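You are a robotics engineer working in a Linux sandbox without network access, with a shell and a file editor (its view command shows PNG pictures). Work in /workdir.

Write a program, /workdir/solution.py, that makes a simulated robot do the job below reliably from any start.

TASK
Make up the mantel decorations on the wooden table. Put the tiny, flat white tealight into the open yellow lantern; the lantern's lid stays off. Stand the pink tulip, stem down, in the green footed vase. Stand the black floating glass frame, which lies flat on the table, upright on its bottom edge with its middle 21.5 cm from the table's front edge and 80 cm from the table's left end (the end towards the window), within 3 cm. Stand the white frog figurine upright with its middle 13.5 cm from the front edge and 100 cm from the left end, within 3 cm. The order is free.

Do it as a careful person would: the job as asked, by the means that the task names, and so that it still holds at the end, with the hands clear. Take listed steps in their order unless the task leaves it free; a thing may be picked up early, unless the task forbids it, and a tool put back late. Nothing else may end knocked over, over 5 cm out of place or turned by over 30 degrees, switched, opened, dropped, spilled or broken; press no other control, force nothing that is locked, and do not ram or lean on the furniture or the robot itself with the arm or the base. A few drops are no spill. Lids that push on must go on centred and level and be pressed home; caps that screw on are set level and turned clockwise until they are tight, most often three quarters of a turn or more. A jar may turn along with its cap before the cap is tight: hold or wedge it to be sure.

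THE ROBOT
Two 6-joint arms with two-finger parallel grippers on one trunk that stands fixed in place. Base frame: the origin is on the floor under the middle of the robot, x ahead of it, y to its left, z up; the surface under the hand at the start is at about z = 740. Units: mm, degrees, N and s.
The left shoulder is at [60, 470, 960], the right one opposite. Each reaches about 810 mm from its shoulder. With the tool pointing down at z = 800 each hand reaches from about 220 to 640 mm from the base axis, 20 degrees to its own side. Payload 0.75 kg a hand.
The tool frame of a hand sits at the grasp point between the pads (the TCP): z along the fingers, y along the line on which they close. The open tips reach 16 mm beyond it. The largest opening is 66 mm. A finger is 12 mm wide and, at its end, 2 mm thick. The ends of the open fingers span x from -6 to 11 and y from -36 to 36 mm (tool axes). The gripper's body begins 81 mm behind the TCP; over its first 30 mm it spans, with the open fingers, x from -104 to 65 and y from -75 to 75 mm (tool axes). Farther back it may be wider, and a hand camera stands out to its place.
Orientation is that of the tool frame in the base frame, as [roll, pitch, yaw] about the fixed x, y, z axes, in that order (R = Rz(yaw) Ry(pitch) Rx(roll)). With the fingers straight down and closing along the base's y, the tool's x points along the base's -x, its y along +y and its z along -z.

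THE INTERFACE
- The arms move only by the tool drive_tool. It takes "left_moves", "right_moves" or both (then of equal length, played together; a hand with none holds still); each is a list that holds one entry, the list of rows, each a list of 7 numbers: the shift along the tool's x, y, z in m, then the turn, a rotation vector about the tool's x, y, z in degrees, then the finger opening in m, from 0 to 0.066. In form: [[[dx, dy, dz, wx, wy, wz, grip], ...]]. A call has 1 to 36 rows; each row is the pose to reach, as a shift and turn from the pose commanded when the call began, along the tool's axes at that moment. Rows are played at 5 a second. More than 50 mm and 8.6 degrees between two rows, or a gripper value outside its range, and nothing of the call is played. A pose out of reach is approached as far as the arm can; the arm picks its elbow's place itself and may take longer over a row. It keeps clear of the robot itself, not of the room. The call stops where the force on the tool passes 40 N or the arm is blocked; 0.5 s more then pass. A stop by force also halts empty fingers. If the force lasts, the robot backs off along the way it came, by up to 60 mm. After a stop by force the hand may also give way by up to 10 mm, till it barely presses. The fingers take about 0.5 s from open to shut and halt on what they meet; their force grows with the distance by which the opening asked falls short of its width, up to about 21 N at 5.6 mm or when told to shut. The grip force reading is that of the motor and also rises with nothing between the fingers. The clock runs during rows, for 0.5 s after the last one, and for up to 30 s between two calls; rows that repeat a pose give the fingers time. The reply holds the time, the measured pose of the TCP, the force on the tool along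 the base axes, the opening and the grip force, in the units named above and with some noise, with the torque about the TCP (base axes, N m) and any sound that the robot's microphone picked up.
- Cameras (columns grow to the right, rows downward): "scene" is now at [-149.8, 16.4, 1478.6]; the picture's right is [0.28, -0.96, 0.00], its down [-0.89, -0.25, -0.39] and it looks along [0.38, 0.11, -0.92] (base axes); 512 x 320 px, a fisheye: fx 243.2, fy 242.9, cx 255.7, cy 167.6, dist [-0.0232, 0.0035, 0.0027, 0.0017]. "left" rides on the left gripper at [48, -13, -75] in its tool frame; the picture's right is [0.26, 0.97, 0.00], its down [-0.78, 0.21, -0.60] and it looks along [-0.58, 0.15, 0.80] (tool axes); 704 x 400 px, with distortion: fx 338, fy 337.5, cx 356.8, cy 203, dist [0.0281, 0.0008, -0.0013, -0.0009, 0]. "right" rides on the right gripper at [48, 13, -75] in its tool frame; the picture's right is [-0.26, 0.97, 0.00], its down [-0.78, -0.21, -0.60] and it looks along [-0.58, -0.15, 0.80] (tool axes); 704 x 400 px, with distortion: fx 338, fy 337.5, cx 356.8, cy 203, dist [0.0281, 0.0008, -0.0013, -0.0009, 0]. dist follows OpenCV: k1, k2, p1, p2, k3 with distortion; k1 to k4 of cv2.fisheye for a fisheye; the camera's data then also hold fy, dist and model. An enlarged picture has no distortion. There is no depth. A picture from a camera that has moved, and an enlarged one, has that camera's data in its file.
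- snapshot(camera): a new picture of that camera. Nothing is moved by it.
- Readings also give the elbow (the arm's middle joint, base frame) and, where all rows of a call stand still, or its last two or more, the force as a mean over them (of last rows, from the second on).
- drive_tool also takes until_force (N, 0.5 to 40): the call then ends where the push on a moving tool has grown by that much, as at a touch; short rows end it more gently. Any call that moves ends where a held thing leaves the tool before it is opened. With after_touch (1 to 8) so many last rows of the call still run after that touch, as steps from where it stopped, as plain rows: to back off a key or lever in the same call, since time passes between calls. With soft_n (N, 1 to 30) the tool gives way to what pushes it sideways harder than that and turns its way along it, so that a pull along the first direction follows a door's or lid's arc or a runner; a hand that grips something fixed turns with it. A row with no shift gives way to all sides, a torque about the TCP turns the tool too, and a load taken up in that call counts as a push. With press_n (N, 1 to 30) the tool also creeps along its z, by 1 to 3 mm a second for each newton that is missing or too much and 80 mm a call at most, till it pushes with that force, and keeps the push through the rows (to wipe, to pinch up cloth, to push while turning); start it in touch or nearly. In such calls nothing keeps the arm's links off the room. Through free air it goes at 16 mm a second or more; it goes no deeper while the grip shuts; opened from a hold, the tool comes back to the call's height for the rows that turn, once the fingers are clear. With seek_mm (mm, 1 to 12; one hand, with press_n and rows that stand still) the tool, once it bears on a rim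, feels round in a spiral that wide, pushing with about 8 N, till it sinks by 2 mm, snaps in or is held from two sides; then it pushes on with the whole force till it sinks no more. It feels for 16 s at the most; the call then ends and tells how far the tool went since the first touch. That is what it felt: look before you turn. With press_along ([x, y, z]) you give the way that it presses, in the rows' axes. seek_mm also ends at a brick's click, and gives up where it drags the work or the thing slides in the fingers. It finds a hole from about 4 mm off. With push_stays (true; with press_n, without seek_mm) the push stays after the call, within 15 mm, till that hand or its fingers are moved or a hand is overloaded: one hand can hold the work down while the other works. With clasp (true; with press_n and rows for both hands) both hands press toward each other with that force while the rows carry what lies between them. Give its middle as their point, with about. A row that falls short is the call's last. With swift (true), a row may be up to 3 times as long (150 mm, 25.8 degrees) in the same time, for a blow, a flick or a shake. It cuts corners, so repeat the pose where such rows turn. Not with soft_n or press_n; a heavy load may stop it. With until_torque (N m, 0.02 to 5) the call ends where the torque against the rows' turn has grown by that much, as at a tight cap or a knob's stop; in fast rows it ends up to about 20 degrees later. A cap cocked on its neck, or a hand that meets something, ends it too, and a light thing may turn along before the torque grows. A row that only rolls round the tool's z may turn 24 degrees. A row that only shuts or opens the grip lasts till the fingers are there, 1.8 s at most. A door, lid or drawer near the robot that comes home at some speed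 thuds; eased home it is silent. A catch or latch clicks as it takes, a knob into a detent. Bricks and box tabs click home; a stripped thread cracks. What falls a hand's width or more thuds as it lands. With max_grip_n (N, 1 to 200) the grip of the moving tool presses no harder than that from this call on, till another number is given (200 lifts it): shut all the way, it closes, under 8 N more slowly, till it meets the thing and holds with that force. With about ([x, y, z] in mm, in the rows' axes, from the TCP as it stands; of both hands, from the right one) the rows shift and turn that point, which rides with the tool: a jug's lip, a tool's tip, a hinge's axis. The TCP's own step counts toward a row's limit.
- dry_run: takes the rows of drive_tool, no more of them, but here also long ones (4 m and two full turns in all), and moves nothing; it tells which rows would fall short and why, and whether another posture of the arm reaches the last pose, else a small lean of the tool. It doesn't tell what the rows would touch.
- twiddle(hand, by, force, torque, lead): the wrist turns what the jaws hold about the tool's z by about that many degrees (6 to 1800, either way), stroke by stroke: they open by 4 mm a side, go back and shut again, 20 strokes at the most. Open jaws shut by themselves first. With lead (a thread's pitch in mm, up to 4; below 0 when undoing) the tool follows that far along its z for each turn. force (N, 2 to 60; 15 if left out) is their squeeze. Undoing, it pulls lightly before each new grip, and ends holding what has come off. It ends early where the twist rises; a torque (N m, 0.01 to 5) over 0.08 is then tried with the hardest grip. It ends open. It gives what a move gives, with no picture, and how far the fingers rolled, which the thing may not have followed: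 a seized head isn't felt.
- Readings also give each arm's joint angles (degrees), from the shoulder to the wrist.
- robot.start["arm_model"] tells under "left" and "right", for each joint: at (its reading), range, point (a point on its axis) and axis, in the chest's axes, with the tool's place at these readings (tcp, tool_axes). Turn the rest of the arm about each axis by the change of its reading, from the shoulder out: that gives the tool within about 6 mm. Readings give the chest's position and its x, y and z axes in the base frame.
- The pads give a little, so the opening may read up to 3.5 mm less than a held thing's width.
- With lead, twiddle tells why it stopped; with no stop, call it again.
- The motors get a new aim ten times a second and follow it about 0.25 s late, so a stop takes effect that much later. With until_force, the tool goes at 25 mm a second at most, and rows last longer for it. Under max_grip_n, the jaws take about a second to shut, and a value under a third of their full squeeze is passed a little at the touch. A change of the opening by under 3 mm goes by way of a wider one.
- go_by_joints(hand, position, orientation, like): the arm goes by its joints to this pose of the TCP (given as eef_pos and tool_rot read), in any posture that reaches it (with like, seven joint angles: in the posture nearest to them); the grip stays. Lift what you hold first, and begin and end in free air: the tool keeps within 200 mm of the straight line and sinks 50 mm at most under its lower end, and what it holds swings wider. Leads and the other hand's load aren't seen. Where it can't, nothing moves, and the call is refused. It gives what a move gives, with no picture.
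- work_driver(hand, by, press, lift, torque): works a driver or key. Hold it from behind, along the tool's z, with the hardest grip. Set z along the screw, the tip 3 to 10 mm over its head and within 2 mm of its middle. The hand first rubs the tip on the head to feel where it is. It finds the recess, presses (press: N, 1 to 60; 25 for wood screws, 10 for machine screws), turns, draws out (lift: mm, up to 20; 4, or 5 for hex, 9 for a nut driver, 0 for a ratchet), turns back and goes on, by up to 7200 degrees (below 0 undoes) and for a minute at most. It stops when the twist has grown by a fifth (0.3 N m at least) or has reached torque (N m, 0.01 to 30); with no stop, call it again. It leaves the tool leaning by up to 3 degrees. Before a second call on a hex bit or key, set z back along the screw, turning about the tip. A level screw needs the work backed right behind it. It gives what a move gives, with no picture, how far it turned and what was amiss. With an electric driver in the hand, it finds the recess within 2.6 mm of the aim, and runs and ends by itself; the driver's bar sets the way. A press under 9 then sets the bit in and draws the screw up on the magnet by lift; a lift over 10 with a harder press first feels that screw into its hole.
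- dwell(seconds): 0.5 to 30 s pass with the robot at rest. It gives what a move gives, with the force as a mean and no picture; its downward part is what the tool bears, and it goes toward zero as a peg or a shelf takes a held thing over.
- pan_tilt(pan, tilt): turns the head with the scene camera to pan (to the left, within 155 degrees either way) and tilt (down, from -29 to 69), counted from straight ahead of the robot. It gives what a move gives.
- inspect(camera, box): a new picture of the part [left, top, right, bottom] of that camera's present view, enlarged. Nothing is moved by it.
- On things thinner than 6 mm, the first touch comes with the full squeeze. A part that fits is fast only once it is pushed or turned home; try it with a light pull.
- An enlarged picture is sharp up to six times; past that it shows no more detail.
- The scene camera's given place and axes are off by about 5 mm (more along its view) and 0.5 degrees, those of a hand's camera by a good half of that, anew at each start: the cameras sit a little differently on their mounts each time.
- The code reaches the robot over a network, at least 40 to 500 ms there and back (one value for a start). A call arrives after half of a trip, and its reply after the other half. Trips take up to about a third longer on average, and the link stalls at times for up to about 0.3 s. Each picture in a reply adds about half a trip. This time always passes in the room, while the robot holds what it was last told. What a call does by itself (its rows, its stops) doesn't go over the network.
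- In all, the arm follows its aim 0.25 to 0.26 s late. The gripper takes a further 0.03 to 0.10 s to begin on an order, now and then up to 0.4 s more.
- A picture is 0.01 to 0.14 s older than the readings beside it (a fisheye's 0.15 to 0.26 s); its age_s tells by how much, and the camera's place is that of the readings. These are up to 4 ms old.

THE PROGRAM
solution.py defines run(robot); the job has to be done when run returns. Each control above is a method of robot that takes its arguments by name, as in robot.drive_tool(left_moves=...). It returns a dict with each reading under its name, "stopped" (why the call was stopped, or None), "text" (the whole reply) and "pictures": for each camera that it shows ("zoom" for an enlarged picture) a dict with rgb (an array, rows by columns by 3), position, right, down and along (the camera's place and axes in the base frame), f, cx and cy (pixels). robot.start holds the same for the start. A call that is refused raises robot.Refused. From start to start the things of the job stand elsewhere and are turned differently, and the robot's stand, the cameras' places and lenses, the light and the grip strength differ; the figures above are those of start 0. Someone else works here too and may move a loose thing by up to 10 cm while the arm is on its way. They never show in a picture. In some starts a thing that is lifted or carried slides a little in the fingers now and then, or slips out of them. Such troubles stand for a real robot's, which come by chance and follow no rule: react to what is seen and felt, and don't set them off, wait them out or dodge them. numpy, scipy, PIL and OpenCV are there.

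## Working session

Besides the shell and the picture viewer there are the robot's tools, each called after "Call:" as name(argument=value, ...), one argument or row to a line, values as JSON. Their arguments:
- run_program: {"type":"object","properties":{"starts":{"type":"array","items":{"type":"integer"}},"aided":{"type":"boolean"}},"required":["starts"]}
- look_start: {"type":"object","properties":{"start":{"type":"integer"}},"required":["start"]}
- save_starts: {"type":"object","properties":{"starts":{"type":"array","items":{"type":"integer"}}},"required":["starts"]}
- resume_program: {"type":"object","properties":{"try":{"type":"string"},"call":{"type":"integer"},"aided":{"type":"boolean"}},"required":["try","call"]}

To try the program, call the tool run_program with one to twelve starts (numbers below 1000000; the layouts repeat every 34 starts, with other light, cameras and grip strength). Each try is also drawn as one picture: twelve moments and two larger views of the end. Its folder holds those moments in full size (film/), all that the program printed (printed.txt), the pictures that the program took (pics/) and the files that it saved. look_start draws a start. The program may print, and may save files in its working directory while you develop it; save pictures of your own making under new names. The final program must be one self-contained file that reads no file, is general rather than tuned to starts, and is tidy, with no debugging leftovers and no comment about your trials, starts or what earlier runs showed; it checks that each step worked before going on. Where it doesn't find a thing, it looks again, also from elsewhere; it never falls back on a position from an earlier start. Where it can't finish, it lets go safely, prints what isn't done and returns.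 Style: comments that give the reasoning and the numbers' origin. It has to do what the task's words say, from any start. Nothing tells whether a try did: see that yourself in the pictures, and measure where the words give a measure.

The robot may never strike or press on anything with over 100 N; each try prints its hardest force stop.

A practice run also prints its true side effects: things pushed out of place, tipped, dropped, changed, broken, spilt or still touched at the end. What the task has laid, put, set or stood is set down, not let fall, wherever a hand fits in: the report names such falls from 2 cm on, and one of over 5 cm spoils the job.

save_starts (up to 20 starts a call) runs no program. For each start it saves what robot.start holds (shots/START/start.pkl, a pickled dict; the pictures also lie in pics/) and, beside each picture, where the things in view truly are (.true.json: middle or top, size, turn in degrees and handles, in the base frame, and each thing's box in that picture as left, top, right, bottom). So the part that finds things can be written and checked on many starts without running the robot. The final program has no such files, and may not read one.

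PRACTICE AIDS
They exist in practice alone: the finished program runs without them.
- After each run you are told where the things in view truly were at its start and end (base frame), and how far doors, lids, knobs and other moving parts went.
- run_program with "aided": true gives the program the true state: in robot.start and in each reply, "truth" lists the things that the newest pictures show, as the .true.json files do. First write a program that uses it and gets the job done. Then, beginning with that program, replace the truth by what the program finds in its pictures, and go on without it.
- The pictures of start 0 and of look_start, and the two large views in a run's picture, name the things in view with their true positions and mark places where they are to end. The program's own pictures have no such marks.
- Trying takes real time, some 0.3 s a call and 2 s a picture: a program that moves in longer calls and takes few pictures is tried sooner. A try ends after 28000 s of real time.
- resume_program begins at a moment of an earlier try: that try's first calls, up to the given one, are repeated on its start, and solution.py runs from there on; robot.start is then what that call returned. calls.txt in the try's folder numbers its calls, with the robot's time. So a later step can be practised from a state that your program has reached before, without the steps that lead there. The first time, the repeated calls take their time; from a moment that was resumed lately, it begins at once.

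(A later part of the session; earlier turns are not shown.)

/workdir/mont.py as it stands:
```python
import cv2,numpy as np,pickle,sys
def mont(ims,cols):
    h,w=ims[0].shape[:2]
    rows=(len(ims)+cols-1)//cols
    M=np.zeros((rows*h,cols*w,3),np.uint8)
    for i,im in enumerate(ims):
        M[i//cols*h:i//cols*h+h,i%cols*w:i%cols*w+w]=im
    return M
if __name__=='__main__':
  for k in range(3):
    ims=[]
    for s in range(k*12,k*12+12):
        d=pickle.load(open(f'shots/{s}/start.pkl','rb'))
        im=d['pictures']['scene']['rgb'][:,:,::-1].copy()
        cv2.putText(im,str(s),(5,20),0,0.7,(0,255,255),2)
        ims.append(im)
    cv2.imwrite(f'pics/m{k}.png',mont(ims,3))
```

Call:
run_program(
  starts=[0],
  aided=true,
)

```text
start 0: the program ran to its end; ended at 5 s after 12 calls; force stops 0; side effects: none; picture: runs/005_start0/film.png
truly, at the start (base frame, mm): tealight middle [350.0, 417.0, 748.0], turned -89.0 degrees; ceramic lantern middle [393.0, 147.0, 848.0], turned 119.0 degrees; silk tulip middle [416.0, 259.0, 751.0], turned -90.0 degrees; footed vase middle [462.0, 419.0, 828.0], turned 161.0 degrees; floating frame middle [404.0, -180.0, 755.0], turned 90.0 degrees; framing table top [575.0, -150.0, 740.0], turned -90.0 degrees; frog figurine middle [375.0, -340.0, 790.0], turned -90.0 degrees; glazed poppy photo middle [403.0, -180.0, 756.0], turned 90.0 degrees; floating frame pane middle [403.0, -180.0, 754.0], turned 90.0 degrees
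truly, at the end (base frame, mm): tealight middle [350.0, 417.0, 748.0], turned -89.0 degrees; ceramic lantern middle [393.0, 147.0, 848.0], turned 119.0 degrees; silk tulip middle [416.0, 259.0, 751.0], turned -90.0 degrees; footed vase middle [462.0, 419.0, 828.0], turned 161.0 degrees; floating frame middle [404.0, -180.0, 755.0], turned 90.0 degrees; framing table top [575.0, -150.0, 740.0], turned -90.0 degrees; frog figurine middle [375.0, -340.0, 790.0], turned -90.0 degrees; glazed poppy photo middle [403.0, -180.0, 756.0], turned 90.0 degrees; floating frame pane middle [403.0, -180.0, 754.0], turned 90.0 degrees
e: 0.1
left_joint angles: [49.3, 2.8, 0.0, 73.5, -0.1, 105.3, 49.1]
left_elbow: [103.7, 413.1, 1257.8]
right_eef_pos: [274.4, -95.0, 1139.4]
right_tool_rot: [-179.3, -0.4, -180.0]
right_wrist_force: [2.2, 3.8, 3.8]
right_ft_torque: [-0.13, 0.04, 0.0]
right_width: 66.0
right_grasp_force: 0.1
right_joint angles: [60.2, 20.0, 0.0, 46.9, 0.1, 113.9, 60.2]
right_elbow: [138.8, -333.7, 1222.0]
left joints allow a turn about the tool's z of: [220.0, -120.0]
chest position: [0.2, -0.0, 959.9]
chest axes: [[1.0, 0.0, 0.0], [0.0, 1.0, 0.0], [0.0, 0.0, 1.0]]
head pan, tilt: [0.0, 52.0]
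dict_keys(['stopped', 'text', 'time', 'left_eef_pos', 'left_tool_rot', 'left_wrist_force', 'left_ft_torque', 'left_width', 'left_grasp_force', 'left_joint angles', 'left_elbow', 'right_eef_pos', 'right_tool_rot', 'right_wrist_force', 'right_ft_torque', 'right_width', 'right_grasp_force', 'right_joint angles', 'right_elbow', "left joints allow a turn about the tool's z of", 'chest position', 'chest axes', 'head pan, tilt', 'truth', 'pictures']) dict_keys([])
left hand would fall short: row 1, 2 (row 1: the arm is stretched; short by 85.0 mm and 0.0 degrees; no clear posture reaches the last pose from here)
dict_keys(['stopped', 'text', 'left hand would fall short', 'truth', 'pictures'])
time: 4.6
left_eef_pos: [295.1, 197.5, 1127.9]
left_tool_rot: [178.7, -0.9, 179.9]
left_wrist_force: [11.3, -12.5, 10.6]
left_mean force: [11.43, -13.73, 10.51]
left_ft_torque: [0.28, 0.27, -0.01]
left_width: 66.0
left_grasp_force: 0.1
left_joint angles: [49.3, 2.8, 0.0, 73.6, -0.1, 105.3, 49.1]
left_elbow: [103.7, 413.1, 1257.8]
right_eef_pos: [274.4, -95.0, 1139.4]
right_tool_rot: [-179.3, -0.4, -180.0]
right_wrist_force: [2.5, 4.6, 3.4]
right_mean force: [2.29, 4.07, 3.14]
right_ft_torque: [-0.12, 0.01, -0.01]
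right_width: 66.0
right_grasp_force: 0.1
right_joint angles: [60.2, 20.0, 0.0, 46.9, 0.1, 113.9, 60.2]
right_elbow: [138.8, -333.7, 1222.0]
chest position: [0.2, -0.0, 959.9]
chest axes: [[1.0, 0.0, 0.0], [0.0, 1.0, 0.0], [0.0, 0.0, 1.0]]
head pan, tilt: [0.0, 52.0]
dict_keys(['stopped', 'text', 'time', 'left_eef_pos', 'left_tool_rot', 'left_wrist_force', 'left_mean force', 'left_ft_torque', 'left_width', 'left_grasp_force', 'left_joint angles', 'left_elbow', 'right_eef_pos', 'right_tool_rot', 'right_wrist_force', 'right_mean force', 'right_ft_torque', 'right_width', 'right_grasp_force', 'right_joint angles', 'right_elbow', 'chest position', 'chest axes', 'head pan, tilt', 'truth', 'pictures'])
```

```bash
cd /workdir; ls -R runs/005_start0 | head -60; cat runs/005_start0/calls.txt; head -c 5500 runs/005_start0/printed.txt; python3 - <<'E'
import cv2,glob
from mont import mont
f=sorted(glob.glob('runs/005_start0/pics/*zoom*.png'))
print(f)
ims=[cv2.imread(x) for x in f]
print([i.shape for i in ims])
cv2.imwrite('pics/a.png',mont([cv2.resize(i,(512,512)) for i in ims[:6]],3))
E
```

```text
runs/005_start0:
calls.txt
film
film.png
pics
printed.txt
solution.py

runs/005_start0/film:
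00_0s.png
01_0s.png
02_0s.png
03_1s.png
04_1s.png
05_1s.png
06_1s.png
07_1s.png
08_1s.png
09_5s.png
10_5s.png
11_5s.png

runs/005_start0/pics:
000_left.json
000_left.png
000_right.json
000_right.png
000_scene.json
000_scene.png
002_scene.json
002_scene.png
003_zoom.json
003_zoom.png
004_zoom.json
004_zoom.png
005_zoom.json
005_zoom.png
006_zoom.json
006_zoom.png
007_zoom.json
007_zoom.png
008_zoom.json
008_zoom.png
009_zoom.json
009_zoom.png
1 1.3 s pan_tilt
2 1.4 s snapshot
3 1.5 s inspect
4 1.6 s inspect
5 1.7 s inspect
6 1.8 s inspect
7 1.9 s inspect
8 2.0 s inspect
9 2.1 s inspect
10 3.5 s drive_tool
11 3.6 s dry_run
12 4.6 s dwell
tealight 4.50 times; it has an f, cx and cy of its own {'position': array([-129.7,   -0. , 1496.7]), 'right': array([-9.e-04, -1.e+00,  0.e+00]), 'down': array([-7.877e-01,  7.000e-04, -6.160e-01]), 'along': array([ 6.160e-01, -5.000e-04, -7.877e-01]), 'f': 1094.3, 'cx': 806.4, 'cy': 144.1, 'age_s': 0.188, 'rgb': (512, 512, 3)}
ceramic lantern 5.61 times; it has an f, cx and cy of its own {'position': array([-129.7,   -0. , 1496.7]), 'right': array([-9.e-04, -1.e+00,  0.e+00]), 'down': array([-7.877e-01,  7.000e-04, -6.160e-01]), 'along': array([ 6.160e-01, -5.000e-04, -7.877e-01]), 'f': 1364.3, 'cx': 510.3, 'cy': 277.6, 'age_s': 0.188, 'rgb': (512, 512, 3)}
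silk tulip 5.30 times; it has an f, cx and cy of its own {'position': array([-129.7,   -0. , 1496.7]), 'right': array([-9.e-04, -1.e+00,  0.e+00]), 'down': array([-7.877e-01,  7.000e-04, -6.160e-01]), 'along': array([ 6.160e-01, -5.000e-04, -7.877e-01]), 'f': 1288.1, 'cx': 638.1, 'cy': 211.9, 'age_s': 0.164, 'rgb': (512, 512, 3)}
footed vase 4.54 times; it has an f, cx and cy of its own {'position': array([-129.7,   -0. , 1496.7]), 'right': array([-9.e-04, -1.e+00,  0.e+00]), 'down': array([-7.877e-01,  7.000e-04, -6.160e-01]), 'along': array([ 6.160e-01, -5.000e-04, -7.877e-01]), 'f': 1103.2, 'cx': 808.7, 'cy': 336.5, 'age_s': 0.173, 'rgb': (512, 512, 3)}
floating frame 5.55 times; it has an f, cx and cy of its own {'position': array([-129.7,   -0. , 1496.7]), 'right': array([-9.e-04, -1.e+00,  0.e+00]), 'down': array([-7.877e-01,  7.000e-04, -6.160e-01]), 'along': array([ 6.160e-01, -5.000e-04, -7.877e-01]), 'f': 1348.7, 'cx': -18.4, 'cy': 199.2, 'age_s': 0.163, 'rgb': (512, 512, 3)}
frog figurine 4.88 times; it has an f, cx and cy of its own {'position': array([-129.7,   -0. , 1496.7]), 'right': array([-9.e-04, -1.e+00,  0.e+00]), 'down': array([-7.877e-01,  7.000e-04, -6.160e-01]), 'along': array([ 6.160e-01, -5.000e-04, -7.877e-01]), 'f': 1187.7, 'cx': -234.3, 'cy': 202.1, 'age_s': 0.173, 'rgb': (512, 512, 3)}
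frog figurine 1.39 times; it has an f, cx and cy of its own {'position': array([-129.7,   -0. , 1496.7]), 'right': array([-9.e-04, -1.e+00,  0.e+00]), 'down': array([-7.877e-01,  7.000e-04, -6.160e-01]), 'along': array([ 6.160e-01, -5.000e-04, -7.877e-01]), 'f': 338.6, 'cx': 269.0, 'cy': 242.0, 'age_s': 0.172, 'rgb': (512, 512, 3)}
time: 3.5
left_eef_pos: [295.1, 197.5, 1128.0]
left_tool_rot: [178.7, -1.0, 179.9]
left_wrist_force: [12.8, -14.4, 12.0]
left_ft_torque: [0.25, 0.29, -0.02]
left_width: 66.0
left_grasp_force: 0.1
left_joint angles: [49.3, 2.8, 0.0, 73.5, -0.1, 105.3, 49.1]
left_elbow: [103.7, 413.1, 1257.8]
right_eef_pos: [274.4, -95.0, 1139.4]
right_tool_rot: [-179.3, -0.4, -180.0]
right_wrist_force: [2.2, 3.8, 3.8]
right_ft_torque: [-0.13, 0.04, 0.0]
right_width: 66.0
right_grasp_force: 0.1
right_joint angles: [60.2, 20.0, 0.0, 46.9, 0.1, 113.9, 60.2]
right_elbow: [138.8, -333.7, 1222.0]
left joints allow a turn about the tool's z of: [220.0, -120.0]
chest position: [0.2, -0.0, 959.9]
chest axes: [[1.0, 0.0, 0.0], [0.0, 1.0, 0.0], [0.0, 0.0, 1.0]]
head pan, tilt: [0.0, 52.0]
dict_keys(['stopped', 'text', 'time', 'left_eef_pos', 'left_tool_rot', 'left_wrist_force', 'left_ft_torque', 'left_width', 'left_grasp_force', 'left_joint angles', 'left_elbow', 'right_eef_pos', 'right_tool_rot', 'right_wrist_force', 'right_ft_torque', 'right_width', 'right_grasp_force', 'right_joint angles', 'right_elbow', "left joints allow a turn about the tool's z of", 'chest position', 'chest axes', 'head pan, tilt', 'truth', 'pictures']) dict_keys([])
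left hand would fall short: row 1, 2 (row 1: the arm is stretched; short by 85.0 mm and 0.0 degrees; no clear posture reaches the last pose from here)
dict_keys(['stopped', 'text', 'left hand would fall short', 'truth', 'pictures'])
time: 4.6
left_eef_pos: [295.1, 197.5, 1127.9]
left_tool_rot: [178.7, -0.9, 179.9]
left_wrist_force: [11.3, -12.5, 10.6]
left_mean force: [11.43, -13.73, 10.51]
left_ft_torque: [0.28, 0.27, -0.01]
left_width: 66.0
left_grasp_force: 0.1
left_joint angles: [49.3, 2.8, 0.0, 73.6, -0.1, 105.3, 49.1]
left_elbow: [103.7, 413.1, 1257.8]
right_eef_pos: [274.4, -95.0, 1139.4]
right_tool_rot: [-179.3, -0.4, -180.0]
right_wrist_force: [2.5, 4.6, 3.4]
right_mean force: [2.29, 4.07, 3.14]
right_ft_torque: [-0.12, 0.01, -0.01]
right_width: 66.0
right_grasp_force: 0.1
right_joint angles: [60.2, 20.0, 0.0, 46.9, 0.1, 113.9, 60.2]
right_elbow: [138.8, -333.7, 1222.0]
chest position: [0.2, -0.0, 959.9]
chest axes: [[1.0, 0.0, 0.0], [0.0, 1.0, 0.0], [0.0, 0.0, 1.0]]
head pan, tilt: [0.0, 52.0]
dict_keys(['stopped', 'text', 'time', 'left_eef_pos', 'left_tool_rot', 'left_wrist_force', 'left_mean force', 'left_ft_torque', 'left_width', 'left_grasp_force', 'left_joint angles', 'left_elbow', 'right_eef_pos', 'right_tool_rot', 'right_wrist_force', 'right_mean force', 'right_ft_torque', 'right_width', 'right_grasp_force', 'right_joint angles', 'right_elbow', 'chest position', 'chest axes', 'head pan, tilt', 'truth', 'pictures'])
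['runs/005_start0/pics/003_zoom.png', 'runs/005_start0/pics/004_zoom.png', 'runs/005_start0/pics/005_zoom.png', 'runs/005_start0/pics/006_zoom.png', 'runs/005_start0/pics/007_zoom.png', 'runs/005_start0/pics/008_zoom.png', 'runs/005_start0/pics/009_zoom.png']
[(512, 512, 3), (512, 512, 3), (512, 512, 3), (512, 512, 3), (512, 512, 3), (512, 512, 3), (512, 512, 3)]
```

View /workdir/pics/a.png

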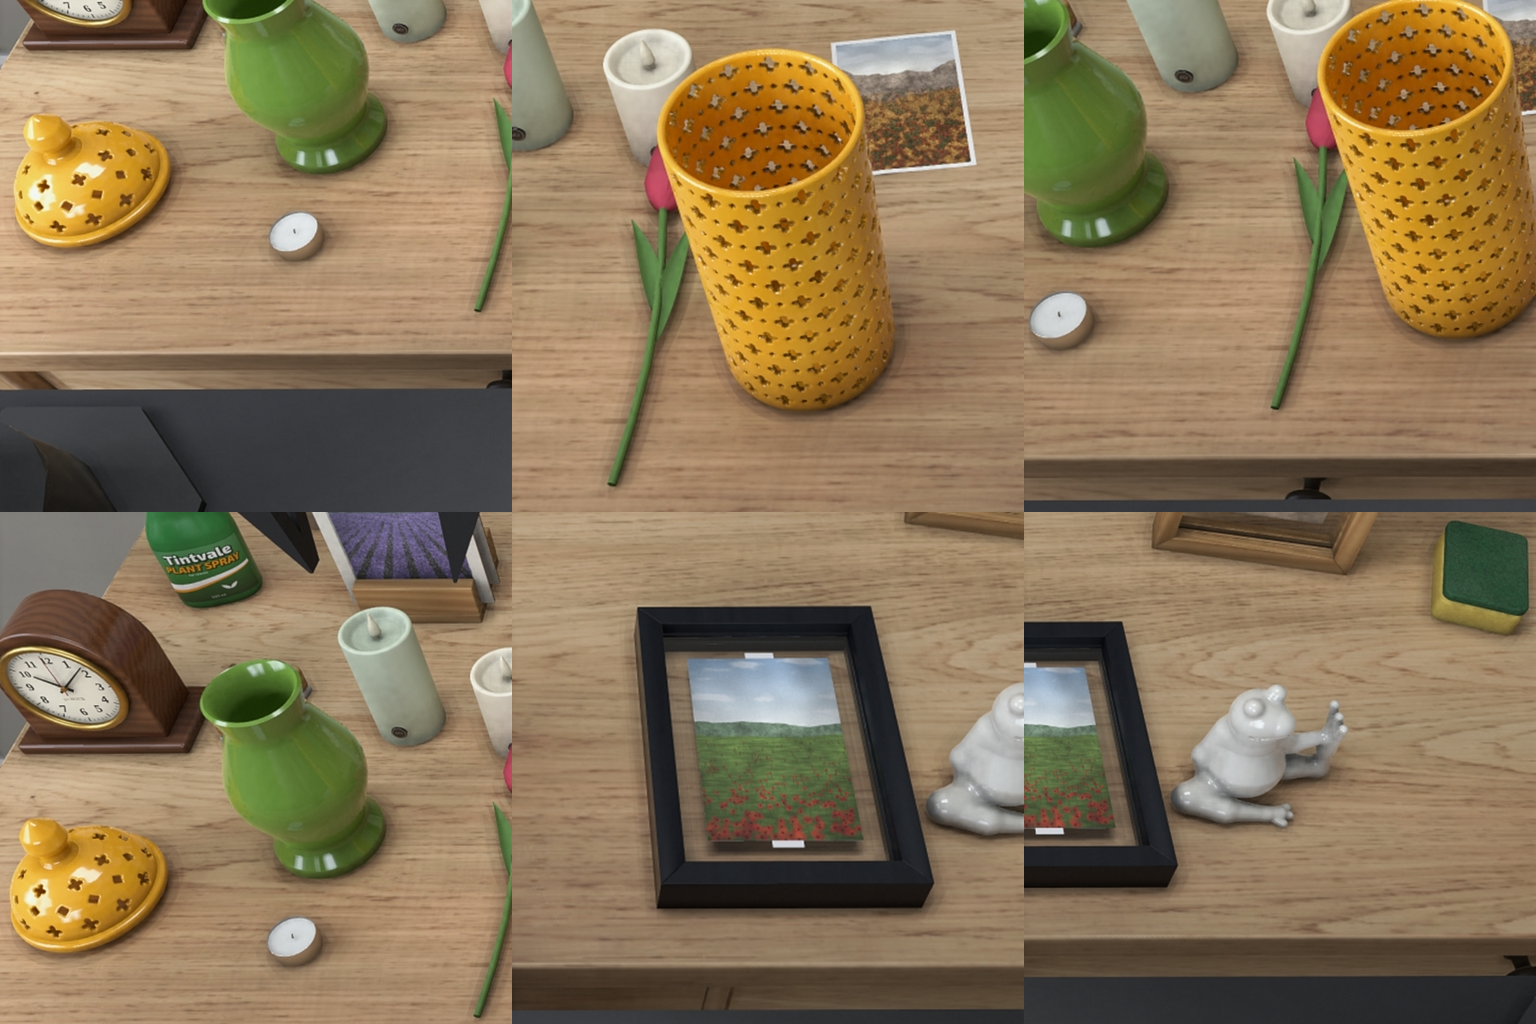

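View /workdir/runs/005_start0/film.png

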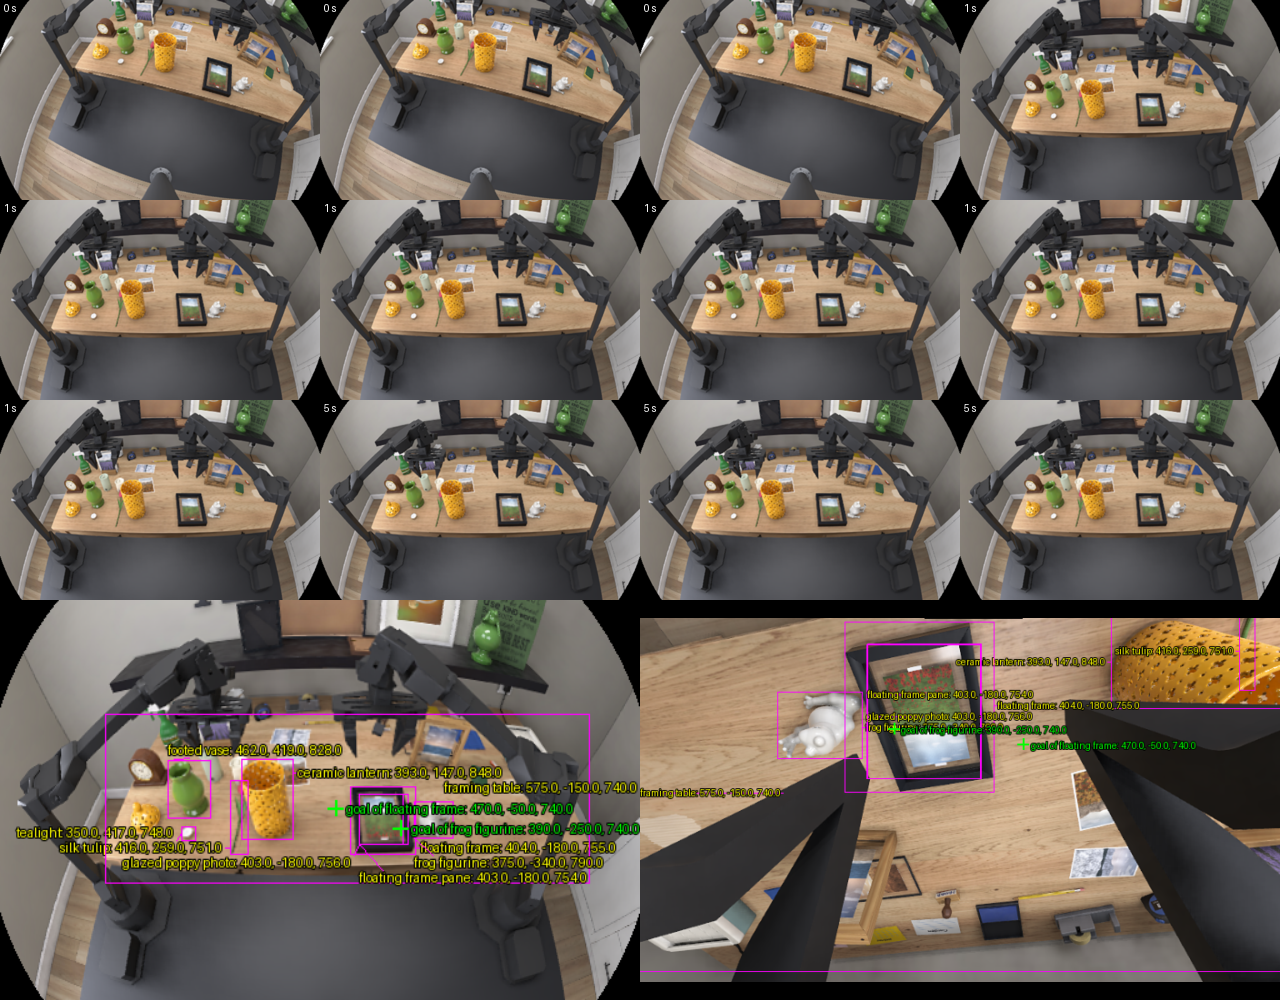

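```bash
mkdir -p /workdir/dev; cd /workdir; cat > dev/lib0.py <<'E'
import numpy as np, cv2, pickle, os
from scipy.spatial.transform import Rotation as Rot
def rx(a): return Rot.from_euler('x',a,degrees=True).as_matrix()
def ry(a): return Rot.from_euler('y',a,degrees=True).as_matrix()
def rz(a): return Rot.from_euler('z',a,degrees=True).as_matrix()
def rpy(v): return Rot.from_euler('xyz',v,degrees=True).as_matrix()
def to_rpy(R): return Rot.from_matrix(R).as_euler('xyz',degrees=True)
def rv(R): return Rot.from_matrix(R).as_rotvec(degrees=True)
def vr(v): return Rot.from_rotvec(v,degrees=True).as_matrix()
DOWN=np.diag([-1.,1,-1])
SG={'left':-1,'right':1}
UP=np.array([59.55,0,300.]); FORE=300.; HAND=199.7
LIM=np.array([[-175,175],[-104,70],[2,178],[-175,175],[-105,126],[-175,175.]])
def sh(side): return np.array([60,-470*SG[side],960.])
def fk(side,q,full=False):
    s=SG[side]
    R=rz(s*q[0])@ry(q[1]); e=sh(side)+R@UP
    R=R@ry(q[2]); w=e+R[:,2]*FORE
    R=R@rz(s*q[3])@ry(q[4])@rz(s*q[5]); p=w+R[:,2]*HAND
    return (p,R,e,w) if full else (p,R)
def ik(side,p,R,like=None):
    s=SG[side]; w=p-R[:,2]*HAND-sh(side)
    h=np.degrees(np.arctan2(w[1],w[0])); r=np.hypot(w[0],w[1]); d=np.linalg.norm(w); L=np.linalg.norm(UP); off=np.degrees(np.arctan2(UP[0],UP[2]))
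    c=(d*d-L*L-FORE**2)/(2*L*FORE)
    if abs(c)>1: return None
    b=np.arccos(c); a=np.degrees(np.arctan2(r,w[2])-np.arctan2(FORE*np.sin(b),L+FORE*np.cos(b)))
    q2=a-off; q3=np.degrees(b)+off
    M=(rz(h)@ry(q2+q3)).T@R
    out=[]
    for sg in (1,-1):
        q5=sg*np.degrees(np.arccos(np.clip(M[2,2],-1,1)))
        q4=np.degrees(np.arctan2(sg*M[1,2],sg*M[0,2])); q6=np.degrees(np.arctan2(sg*M[2,1],-sg*M[2,0]))
        q=np.array([s*h,q2,q3,s*q4,q5,s*q6])
        if np.all(q>=LIM[:,0]) and np.all(q<=LIM[:,1]): out.append(q)
    if not out: return None
    if like is None: like=np.zeros(6)
    return min(out,key=lambda q:np.abs(q-like).sum())
def getq(r,side):
    q=r[side+'_joint angles']; return np.array(q[:2]+q[3:])
def q7(q): return [float(x) for x in (q[0],q[1],0,*q[2:])]
def camR(p): return np.array([p['right'],p['down'],p['along']])
def project(p,X):
    c=(np.atleast_2d(X)-p['position'])@camR(p).T
    m=p.get('model'); fy=p.get('fy',p['f'])
    if m=='fisheye':
        r=np.hypot(c[:,0],c[:,1])+1e-9; th=np.arctan2(r,c[:,2]); k=p['dist']
        td=th*(1+k[0]*th**2+k[1]*th**4+k[2]*th**6+k[3]*th**8)
        x,y=td*c[:,0]/r,td*c[:,1]/r
    else:
        x,y=c[:,0]/c[:,2],c[:,1]/c[:,2]
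        if m=='radial':
            k=p['dist']; r2=x*x+y*y; g=1+k[0]*r2+k[1]*r2*r2+k[4]*r2**3
            x,y=x*g+2*k[2]*x*y+k[3]*(r2+2*x*x),y*g+k[2]*(r2+2*y*y)+2*k[3]*x*y
    return np.c_[p['cx']+p['f']*x,p['cy']+fy*y]
class Log:
    def __init__(s,robot): s.r=robot; s.log=[('start',{},robot.start)]; s.start=robot.start; s.Refused=robot.Refused
    def __getattr__(s,n):
        def f(**k):
            r=getattr(s.r,n)(**k); s.log.append((n,k,r)); return r
        return f
    def save(s,extra=None): pickle.dump((s.log,extra),open('log.pkl','wb'))
E
cat > dev/t1.py <<'E'
def run(robot):
    print(os.getcwd())
    rb=Log(robot); cmd={}; notes=[]
    def joints(side,q):
        p,R=fk(side,q)
        r=rb.go_by_joints(hand=side,position=[float(x) for x in p],orientation=[float(x) for x in to_rpy(R)],like=q7(q))
        cmd[side]=(p,R); rep(side,r); return r
    def rep(side,r):
        p,R=cmd[side]; q=getq(r,side); qc=ik(side,p,R,q)
        print(side,r['time'],r['stopped'],'dp',np.round(r[side+'_eef_pos']-p,1),'dq',np.round(q-qc,1),'fk',np.round(fk(side,q)[0]-r[side+'_eef_pos'],1),r[side+'_wrist_force'])
        notes.append((len(rb.log)-1,side,p,R,qc))
    def line(side,p,R,g=0.066):
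        p0,R0=cmd[side]; d=R0.T@(np.array(p)-p0); w=rv(R0.T@R)
        n=int(max(2,np.linalg.norm(d)/30,np.linalg.norm(w)/6))+1
        rows=[[float(x) for x in (*(d*t/1000),*(w*t),g)] for t in np.arange(1,n+1)/n]
        r=rb.drive_tool(**{side+'_moves':[rows]}); cmd[side]=(np.array(p,float),R); rep(side,r); return r
    park=np.array([0,-40,110,0,110,0.])
    try:
        for s in SG: joints(s,park)
        rb.pan_tilt(pan=0,tilt=52); sc=rb.snapshot(camera='scene')['pictures']['scene']
        T={t['name']:t for t in robot.start['truth']}; tx,ty,_=T['framing table']['top']
        for x in (-200,120):
            for y in (-600,-300,0,300,600):
                cx,cy=project(sc,[tx+x,ty+y,740])[0]
                rb.inspect(camera='scene',box=[int(cx-48),int(cy-48),int(cx+48),int(cy+48)])
        fx,fy=tx-170,ty-30
        for (p,R) in [((fx-50,fy-100,1050),DOWN),((fx,fy-100,920),DOWN),((fx,fy,850),DOWN),((fx+60,fy,850),rz(90)@DOWN),((fx+60,fy,900),rz(90)@DOWN),((fx+60,fy,960),ry(-45)@rz(90)@DOWN),((fx+60,fy+100,960),ry(-90)@rz(90)@DOWN),((fx,fy,960),ry(-30)@DOWN),((fx-100,fy-250,930),DOWN),((fx,fy-250,930),rz(-40)@DOWN)]:
            line('right',p,R); rb.snapshot(camera='right')
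        joints('right',park)
        for (p,R) in [((330,400,1080),DOWN),((400,250,1060),DOWN),((350,200,1060),rz(-60)@DOWN),((450,400,1020),ry(-30)@DOWN),((450,400,1020),rz(40)@DOWN),((300,300,1100),DOWN)]:
            line('left',p,R); rb.snapshot(camera='left')
        rb.pan_tilt(pan=20,tilt=35)
        for (R,g) in [(rz(-90)@ry(-90)@DOWN,0.066),(rz(-90)@ry(-90)@DOWN@rz(90),0.066),(rz(-90)@ry(-90)@DOWN@rz(90),0.0)]:
            line('left',(330,0,1200),R,g)
            sc=rb.snapshot(camera='scene')['pictures']['scene']
            cx,cy=project(sc,[330,90,1200])[0]
            rb.inspect(camera='scene',box=[int(cx-60),int(cy-60),int(cx+60),int(cy+60)]); rb.snapshot(camera='left')
    finally:
        rb.save(notes)
E
cat dev/lib0.py dev/t1.py > solution.py
```

```text
(no output)
```

Call:
run_program(
  starts=[0,1],
  aided=true,
)

```text
start 0: the program ran to its end; ended at 58 s after 60 calls; force stops 0; side effects: none; picture: runs/006_start0/film.png
truly, at the start (base frame, mm): tealight middle [350.0, 417.0, 748.0], turned -89.0 degrees; ceramic lantern middle [393.0, 147.0, 848.0], turned 119.0 degrees; silk tulip middle [416.0, 259.0, 751.0], turned -90.0 degrees; footed vase middle [462.0, 419.0, 828.0], turned 161.0 degrees; floating frame middle [404.0, -180.0, 755.0], turned 90.0 degrees; framing table top [575.0, -150.0, 740.0], turned -90.0 degrees; frog figurine middle [375.0, -340.0, 790.0], turned -90.0 degrees; glazed poppy photo middle [403.0, -180.0, 756.0], turned 90.0 degrees; floating frame pane middle [403.0, -180.0, 754.0], turned 90.0 degrees
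truly, at the end (base frame, mm): tealight middle [350.0, 417.0, 748.0], turned -89.0 degrees; ceramic lantern middle [393.0, 147.0, 848.0], turned 119.0 degrees; silk tulip middle [416.0, 259.0, 751.0], turned -90.0 degrees; footed vase middle [462.0, 419.0, 828.0], turned 161.0 degrees; floating frame middle [404.0, -180.0, 755.0], turned 90.0 degrees; framing table top [575.0, -150.0, 740.0], turned -90.0 degrees; frog figurine middle [375.0, -340.0, 790.0], turned -90.0 degrees
truly, parts that move: cream candle key slides from 0 (shut) to 2 (open) mm: -0 at the start, -0 to -0 on the way, -0 at the end; right framing table drawer slides from 0 (shut) to 685 (open) mm: 0 at the start, 0 to 0 on the way, 0 at the end; green candle key slides from 0 (shut) to 2 (open) mm: -0 at the start, -0 to -0 on the way, -0 at the end; minute hand turns from 0 (shut) to 360 (open) degrees: 0 at the start, 0 to 0 on the way, 0 at the end; second hand turns from 0 (shut) to 360 (open) degrees: -0 at the start, -0 to -0 on the way, -0 at the end; hour hand turns from 0 (shut) to 360 (open) degrees: -0 at the start, -0 to -0 on the way, -0 at the end
rkdir/runs/006_start0
left 1.8 None dp [ 2.2 -0.5 -0.8] dq [ 0.2  0.9 -0.3  0.   0.2  0.1] fk [0.3 0.  0.1] [8.7, -0.6, 11.2]
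right 3.8 None dp [ 1.9  0.8 -1.4] dq [ 0.   0.7 -0.1  0.3  0.1 -0.1] fk [-0.   0.2  0.2] [7.8, 1.5, 9.8]
right 8.6 None dp [-3.3 -4.3 -4.4] dq [-0.3 -0.2  1.1  0.   0.3 -0.4] fk [-0.4 -0.1 -0.3] [-10.4, -7.9, -4.4]
right 10.3 None dp [-0.9  1.2  0.6] dq [ 0.3  0.1 -0.2  0.   0.4  0.2] fk [-0.2  0.2 -0.1] [1.4, 2.1, 6.4]
right 12.0 None dp [-3.9 -4.8 -3.9] dq [-0.1  0.1  0.7  0.   0.4 -0.3] fk [0.1 0.1 0. ] [-10.7, -9.8, 2.7]
right 15.6 None dp [-3.8 -1.3 -6.4] dq [ 0.1  0.4  0.5 -0.1  0.1  0.5] fk [ 0.3 -0.6  0.5] [-16.5, -11.5, 0.4]
right 16.9 None dp [ -5.4  -2.8 -27.2] dq [ 0.1  2.7  0.8  0.  -0.4 -0.1] fk [-0.4 -0.3 -0.5] [-1.3, -0.6, -9.3]
right 19.2 None dp [ -0.3  -2.2 -20.5] dq [-0.2  2.3 -0.1  0.8  0.3 -0.4] fk [0.  0.3 0.3] [12.1, 13.2, -3.4]
right 21.5 None dp [-0.8 -3.9 -8.6] dq [-0.1  0.   1.   0.5 -0.7 -0.4] fk [-0.1 -0.1 -0.1] [-5.7, -12.6, 5.5]
right 25.9 None dp [ -1.    0.3 -16.4] dq [ 0.2  2.2 -0.3  0.1  0.5 -0.2] fk [-0.1  0.3  0.5] [10.4, 13.7, -1.4]
right 28.6 None dp [ 0.9  1.1 -5.8] dq [ 0.4  1.4 -0.  -0.2 -0.4  0.2] fk [-0.2  0.3 -0. ] [12.7, 3.7, -3.3]
right 30.6 None dp [-4.6 -0.3 -4.2] dq [ 0.1 -0.   1.   0.  -0.2 -0.5] fk [-0.1  0.3 -0.1] [-13.8, -0.5, -3.2]
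right 32.4 None dp [ 2.6  0.5 -5.9] dq [ 0.3  0.9  0.7 -0.1 -0.3  0.4] fk [-0.2 -0.1  0.3] [3.2, 1.6, -7.2]
left 34.2 None dp [-4.7  2.5 -3.6] dq [-0.2 -0.4  1.   0.   0.3 -0.4] fk [ 0.1 -0.1  0.4] [-11.4, 3.8, -7.1]
left 36.1 None dp [-1.2  3.3 -5.7] dq [-0.3 -0.1  1.3  0.  -0.5 -0.4] fk [ 0.1 -0.  -0.3] [-14.1, 9.1, -9.7]
left 38.7 None dp [  2.9  -1.6 -11.1] dq [-0.2  1.8 -0.2  0.   0.1  0.5] fk [ 0.1  0.3 -0.3] [8.1, -6.4, 1.6]
left 41.8 None dp [  1.1  -1.7 -12.7] dq [ 0.1  1.8 -0.1  0.3  0.3 -0.6] fk [-0.3 -0.2 -0. ] [15.7, -3.9, 1.9]
left 44.3 None dp [-2.8 -0.2 -5. ] dq [ 0.3 -0.1  1.  -0.4 -0.5 -0.3] fk [ 0.2 -0.2  0.3] [-16.7, 2.6, -7.6]
left 46.4 None dp [  4.4  -0.4 -11.3] dq [-0.5  1.9  0.3  0.1 -0.1  0.1] fk [-0.   0.1  0. ] [6.0, -2.5, -4.2]
left 52.3 None dp [  1.5   1.7 -10.5] dq [-0.1 -0.1  1.2 -0.5 -0.5  0.1] fk [-0.2  0.   0.1] [-10.7, 10.8, -3.6]
left 55.8 None dp [ 1.   0.  -9.1] dq [-1.000e-01  2.000e-01  5.000e-01 -9.000e-01 -2.000e-01 -3.411e+02] fk [0.4 0.3 0.6] [-8.8, 11.0, -5.8]
left 57.7 None dp [ 0.9 -0.1 -8.3] dq [-1.000e-01  3.000e-01  3.000e-01 -1.300e+00 -2.000e-01 -3.407e+02] fk [ 0.7  0.  -0.6] [-9.9, 10.0, -5.8]

start 1: the program ran to its end; ended at 59 s after 60 calls; force stops 0; side effects: none; picture: runs/006_start1/film.png
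truly, at the start (base frame, mm): tealight middle [290.0, 350.0, 748.0], turned -90.0 degrees; ceramic lantern middle [362.0, 181.0, 848.0], turned -68.0 degrees; silk tulip middle [366.0, 309.0, 751.0], turned -90.0 degrees; footed vase middle [302.0, 456.0, 828.0], turned -40.0 degrees; floating frame middle [354.0, -130.0, 755.0], turned 90.0 degrees; framing table top [525.0, -100.0, 740.0], turned -90.0 degrees; frog figurine middle [352.0, -452.0, 790.0], turned -90.0 degrees; glazed poppy photo middle [353.0, -130.0, 756.0], turned 90.0 degrees; floating frame pane middle [353.0, -130.0, 754.0], turned 90.0 degrees; top rail middle [457.0, -130.0, 755.0], turned 90.0 degrees
truly, at the end (base frame, mm): tealight middle [290.0, 350.0, 748.0], turned -90.0 degrees; ceramic lantern middle [362.0, 181.0, 848.0], turned -68.0 degrees; silk tulip middle [366.0, 309.0, 751.0], turned -90.0 degrees; footed vase middle [302.0, 456.0, 828.0], turned -40.0 degrees; floating frame middle [354.0, -130.0, 755.0], turned 90.0 degrees; framing table top [525.0, -100.0, 740.0], turned -90.0 degrees; frog figurine middle [352.0, -452.0, 790.0], turned -90.0 degrees; top rail middle [580.0, -350.0, 957.0], turned 78.0 degrees
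truly, parts that move: right framing table drawer slides from 0 (shut) to 685 (open) mm: 0 at the start, 0 to 0 on the way, 0 at the end; green candle key slides from 0 (shut) to 2 (open) mm: -0 at the start, -0 to -0 on the way, -0 at the end; minute hand turns from 0 (shut) to 360 (open) degrees: 0 at the start, 0 to 0 on the way, 0 at the end; second hand turns from 0 (shut) to 360 (open) degrees: -0 at the start, -0 to -0 on the way, -0 at the end; hour hand turns from 0 (shut) to 360 (open) degrees: -0 at the start, -0 to -0 on the way, -0 at the end; cream candle key slides from 0 (shut) to 2 (open) mm: -0 at the start, -0 to -0 on the way, -0 at the end
/workdir/runs/006_start1
left 2.0 None dp [ 1.8 -0.7 -0.2] dq [ 0.2  0.7 -0.3  0.   0.2  0.2] fk [0.1 0.2 0. ] [7.0, -1.4, 9.9]
right 4.2 None dp [ 1.9  0.7 -1. ] dq [ 0.1  0.9 -0.2  0.1  0.3  0.1] fk [ 0.1 -0.1 -0.1] [6.9, 1.7, 9.2]
right 9.4 None dp [-2.8 -3.7 -4.3] dq [-0.2 -0.2  1.1  0.2  0.1 -0.3] fk [-0.2 -0.  -0.2] [-9.1, -9.5, -4.8]
right 11.1 None dp [-1.6  0.2  1.8] dq [ 0.1 -0.2 -0.1  0.2  0.5 -0. ] fk [0.2 0.  0.1] [1.6, 2.2, 7.6]
right 12.8 None dp [-1.8 -5.9 -4.2] dq [-0.4  0.2  0.7  0.2  0.4 -0.6] fk [-0.3  0.2 -0.1] [-9.6, -10.4, 2.8]
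right 16.5 None dp [-3.5 -1.6 -6.4] dq [ 0.1  0.4  0.6  0.  -0.   0.4] fk [-0.3 -0.4 -0.1] [-14.4, -12.5, 0.8]
right 17.8 None dp [ -4.7  -3.2 -26.7] dq [ 0.1  2.8  0.5  0.  -0.1  0.3] fk [-0.2  0.1  0.2] [-0.2, -0.1, -9.2]
right 20.1 None dp [  0.6  -1.2 -19.5] dq [-0.2  2.3 -0.1  0.7  0.  -0.4] fk [-0.3 -0.1 -0. ] [9.2, 15.5, -3.0]
right 22.4 None dp [-0.7 -4.4 -8.5] dq [-0.1  0.1  0.9  0.9 -0.4 -0.3] fk [ 0.1  0.2 -0.4] [-3.6, -14.5, 4.2]
right 26.7 None dp [ -0.4   0.8 -16.2] dq [ 0.3  2.4 -0.3 -0.2  0.4 -0.3] fk [-0.4  0.1 -0.2] [8.1, 16.0, -0.3]
right 29.4 None dp [-0.5  0.7 -3.3] dq [ 0.2  0.9 -0.   0.  -0.1  0.1] fk [0. 0. 0.] [11.7, 7.2, -1.3]
right 31.4 None dp [-4.1  0.9 -3.8] dq [ 0.4  0.2  0.6  0.  -0.1 -0.1] fk [0.1 0.3 0.1] [-11.2, -1.9, -3.6]
right 33.2 None dp [ 2.6  0.9 -5.9] dq [ 0.4  0.9  0.8  0.  -0.3  0.2] fk [-0.3  0.1 -0.2] [1.8, 1.4, -7.7]
left 35.0 None dp [-6.3  1.9 -3.6] dq [-0.1 -0.7  1.3  0.   0.3 -0.1] fk [0.  0.4 0.3] [-10.2, 3.6, -7.2]
left 36.9 None dp [-3.3  2.7 -5.4] dq [-0.1 -0.4  1.6  0.  -0.5 -0.1] fk [ 0.1  0.2 -0.1] [-13.6, 9.1, -9.5]
left 39.6 None dp [  2.6  -0.9 -10.5] dq [-0.1  1.6 -0.1 -0.1 -0.   0.1] fk [-0.1 -0.5 -0. ] [11.0, -9.0, 4.4]
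left 42.7 None dp [ -0.7  -1.3 -11.3] dq [ 0.1  1.3  0.2  0.2  0.2 -0.2] fk [ 0.2 -0.   0.3] [13.0, -2.9, 4.1]
left 45.2 None dp [-2.6  0.  -5.7] dq [ 0.1  0.1  0.9 -0.1 -0.3 -0.5] fk [-0.  -0.   0.2] [-16.8, 2.7, -7.2]
left 47.3 None dp [  3.8   0.7 -10.5] dq [-0.6  1.6  0.5  0.1 -0.2 -0.1] fk [ 0.1 -0.  -0.3] [2.7, -1.5, -5.3]
left 53.3 None dp [  0.9   1.3 -11.2] dq [-0.   0.   1.3 -0.1 -0.3 -0.4] fk [-0.6 -0.3  0.3] [-11.2, 10.1, -5.0]
left 56.8 None dp [-0.2 -0.4 -9.2] dq [-0.000e+00  2.000e-01  4.000e-01 -1.300e+00 -1.000e-01 -3.408e+02] fk [0.3 0.2 0.6] [-11.9, 11.2, -4.5]
left 58.7 None dp [ 0.  -0.5 -8.7] dq [-0.000e+00  2.000e-01  3.000e-01 -1.400e+00 -1.000e-01 -3.408e+02] fk [0.1 0.2 0.6] [-8.0, 6.9, -3.0]
```

```bash
cd /workdir; ls runs/006_start0 runs/006_start0/pics | grep -v json | tr '\n' ' '; python3 - <<'E'
import cv2,glob
from mont import mont
f=sorted(glob.glob('runs/006_start0/pics/*zoom*.png'))
ims=[cv2.imread(x) for x in f]
cv2.imwrite('pics/a.png',mont(ims[-3:],3))
f=sorted(glob.glob('runs/006_start0/pics/*right.png'))[1:]+sorted(glob.glob('runs/006_start0/pics/*left.png'))[1:]
ims=[cv2.resize(cv2.imread(x),(352,200),interpolation=cv2.INTER_AREA) for x in f]
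cv2.imwrite('pics/b.png',mont(ims,4))
E
```

```text
runs/006_start0: calls.txt film film.png log.pkl pics printed.txt solution.py  runs/006_start0/pics: 000_left.png 000_right.png 000_scene.png 005_scene.png 006_zoom.png 007_zoom.png 008_zoom.png 009_zoom.png 010_zoom.png 011_zoom.png 012_zoom.png 013_zoom.png 014_zoom.png 015_zoom.png 017_right.png 020_right.png 022_right.png 025_right.png 027_right.png 029_right.png 032_right.png 034_right.png 037_right.png 039_right.png 043_left.png 045_left.png 047_left.png 050_left.png 052_left.png 054_left.png 058_scene.png 059_zoom.png 060_left.png 062_scene.png 063_zoom.png 064_left.png 066_scene.png 067_zoom.png 068_left.png 
```

View /workdir/pics/a.png

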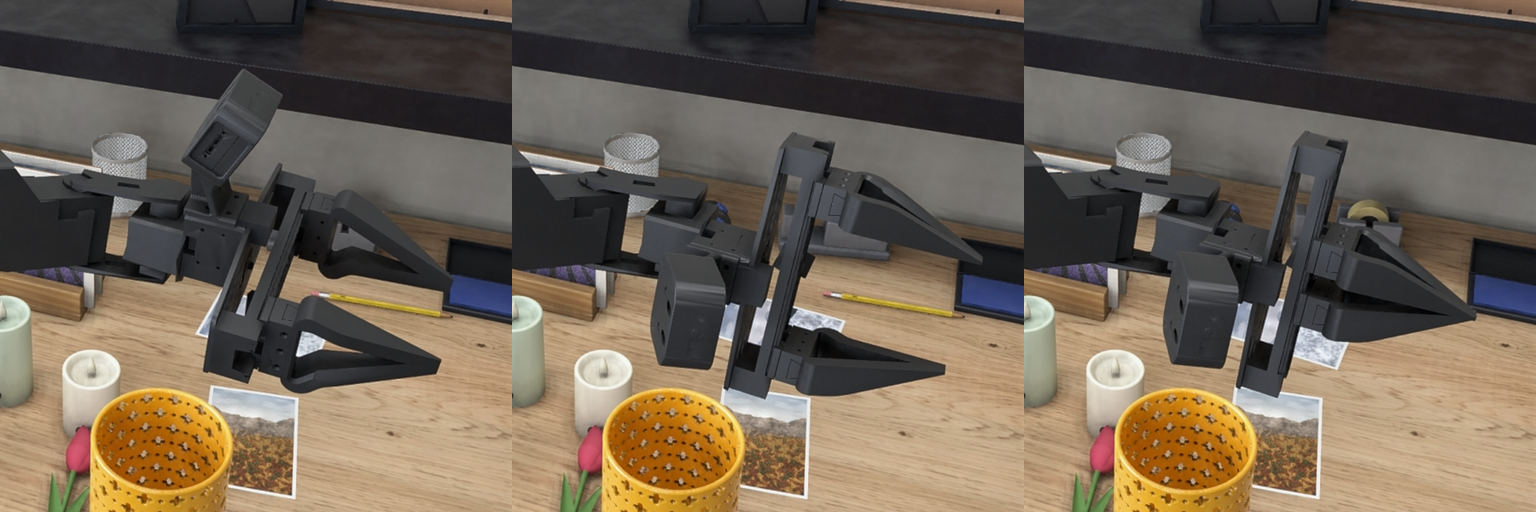

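View /workdir/pics/b.png

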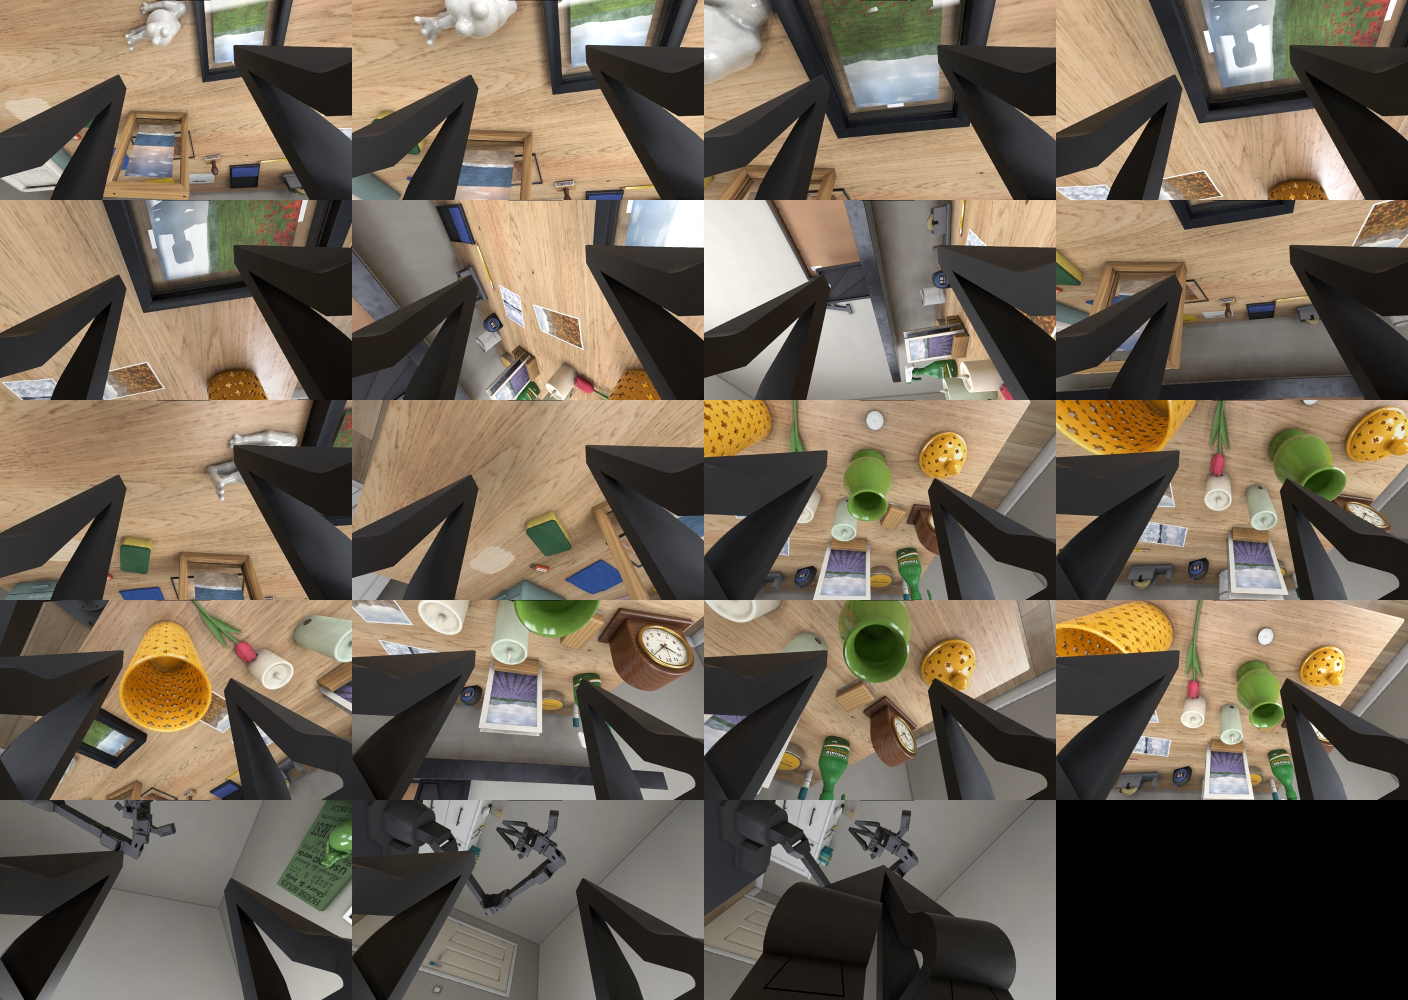

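```bash
cd /workdir; cat > dev/reg.py <<'E'
import sys; sys.path.insert(0,'/workdir/dev')
from lib0 import *
TZ=740.
def warp(p,x0,y0,nx,ny,res=1.0,z=TZ,img=None):
    X,Y=np.meshgrid(x0+np.arange(nx)*res,y0+np.arange(ny)*res,indexing='ij')
    P=np.c_[X.ravel(),Y.ravel(),np.full(X.size,z)]
    uv=project(p,P).astype(np.float32)
    c=(P-p['position'])@camR(p).T
    h,w=p['rgb'].shape[:2]
    ok=(c[:,2]>0.4*np.linalg.norm(c,axis=1))&(uv[:,0]>1)&(uv[:,0]<w-2)&(uv[:,1]>1)&(uv[:,1]<h-2)
    uv[~ok]=-5
    im=cv2.remap(p['rgb'] if img is None else img,uv[:,0].reshape(nx,ny),uv[:,1].reshape(nx,ny),cv2.INTER_LINEAR)
    return im,ok.reshape(nx,ny),uv.reshape(nx,ny,2)
if __name__=='__main__':
    log,notes=pickle.load(open('runs/006_start0/log.pkl','rb'))
    Z=[r['pictures']['zoom'] for n,k,r in log if n=='inspect'][:10]
    x0,y0,nx,ny=200,-1000,750,1800
    M=np.zeros((nx,ny,3),np.uint8)
    for z in Z:
        im,ok,_=warp(z,x0,y0,nx,ny); M[ok]=im[ok]
    cv2.imwrite('pics/a.png',M[::-1,::-1,::-1])
E
python3 dev/reg.py
```

```text
(no output)
```

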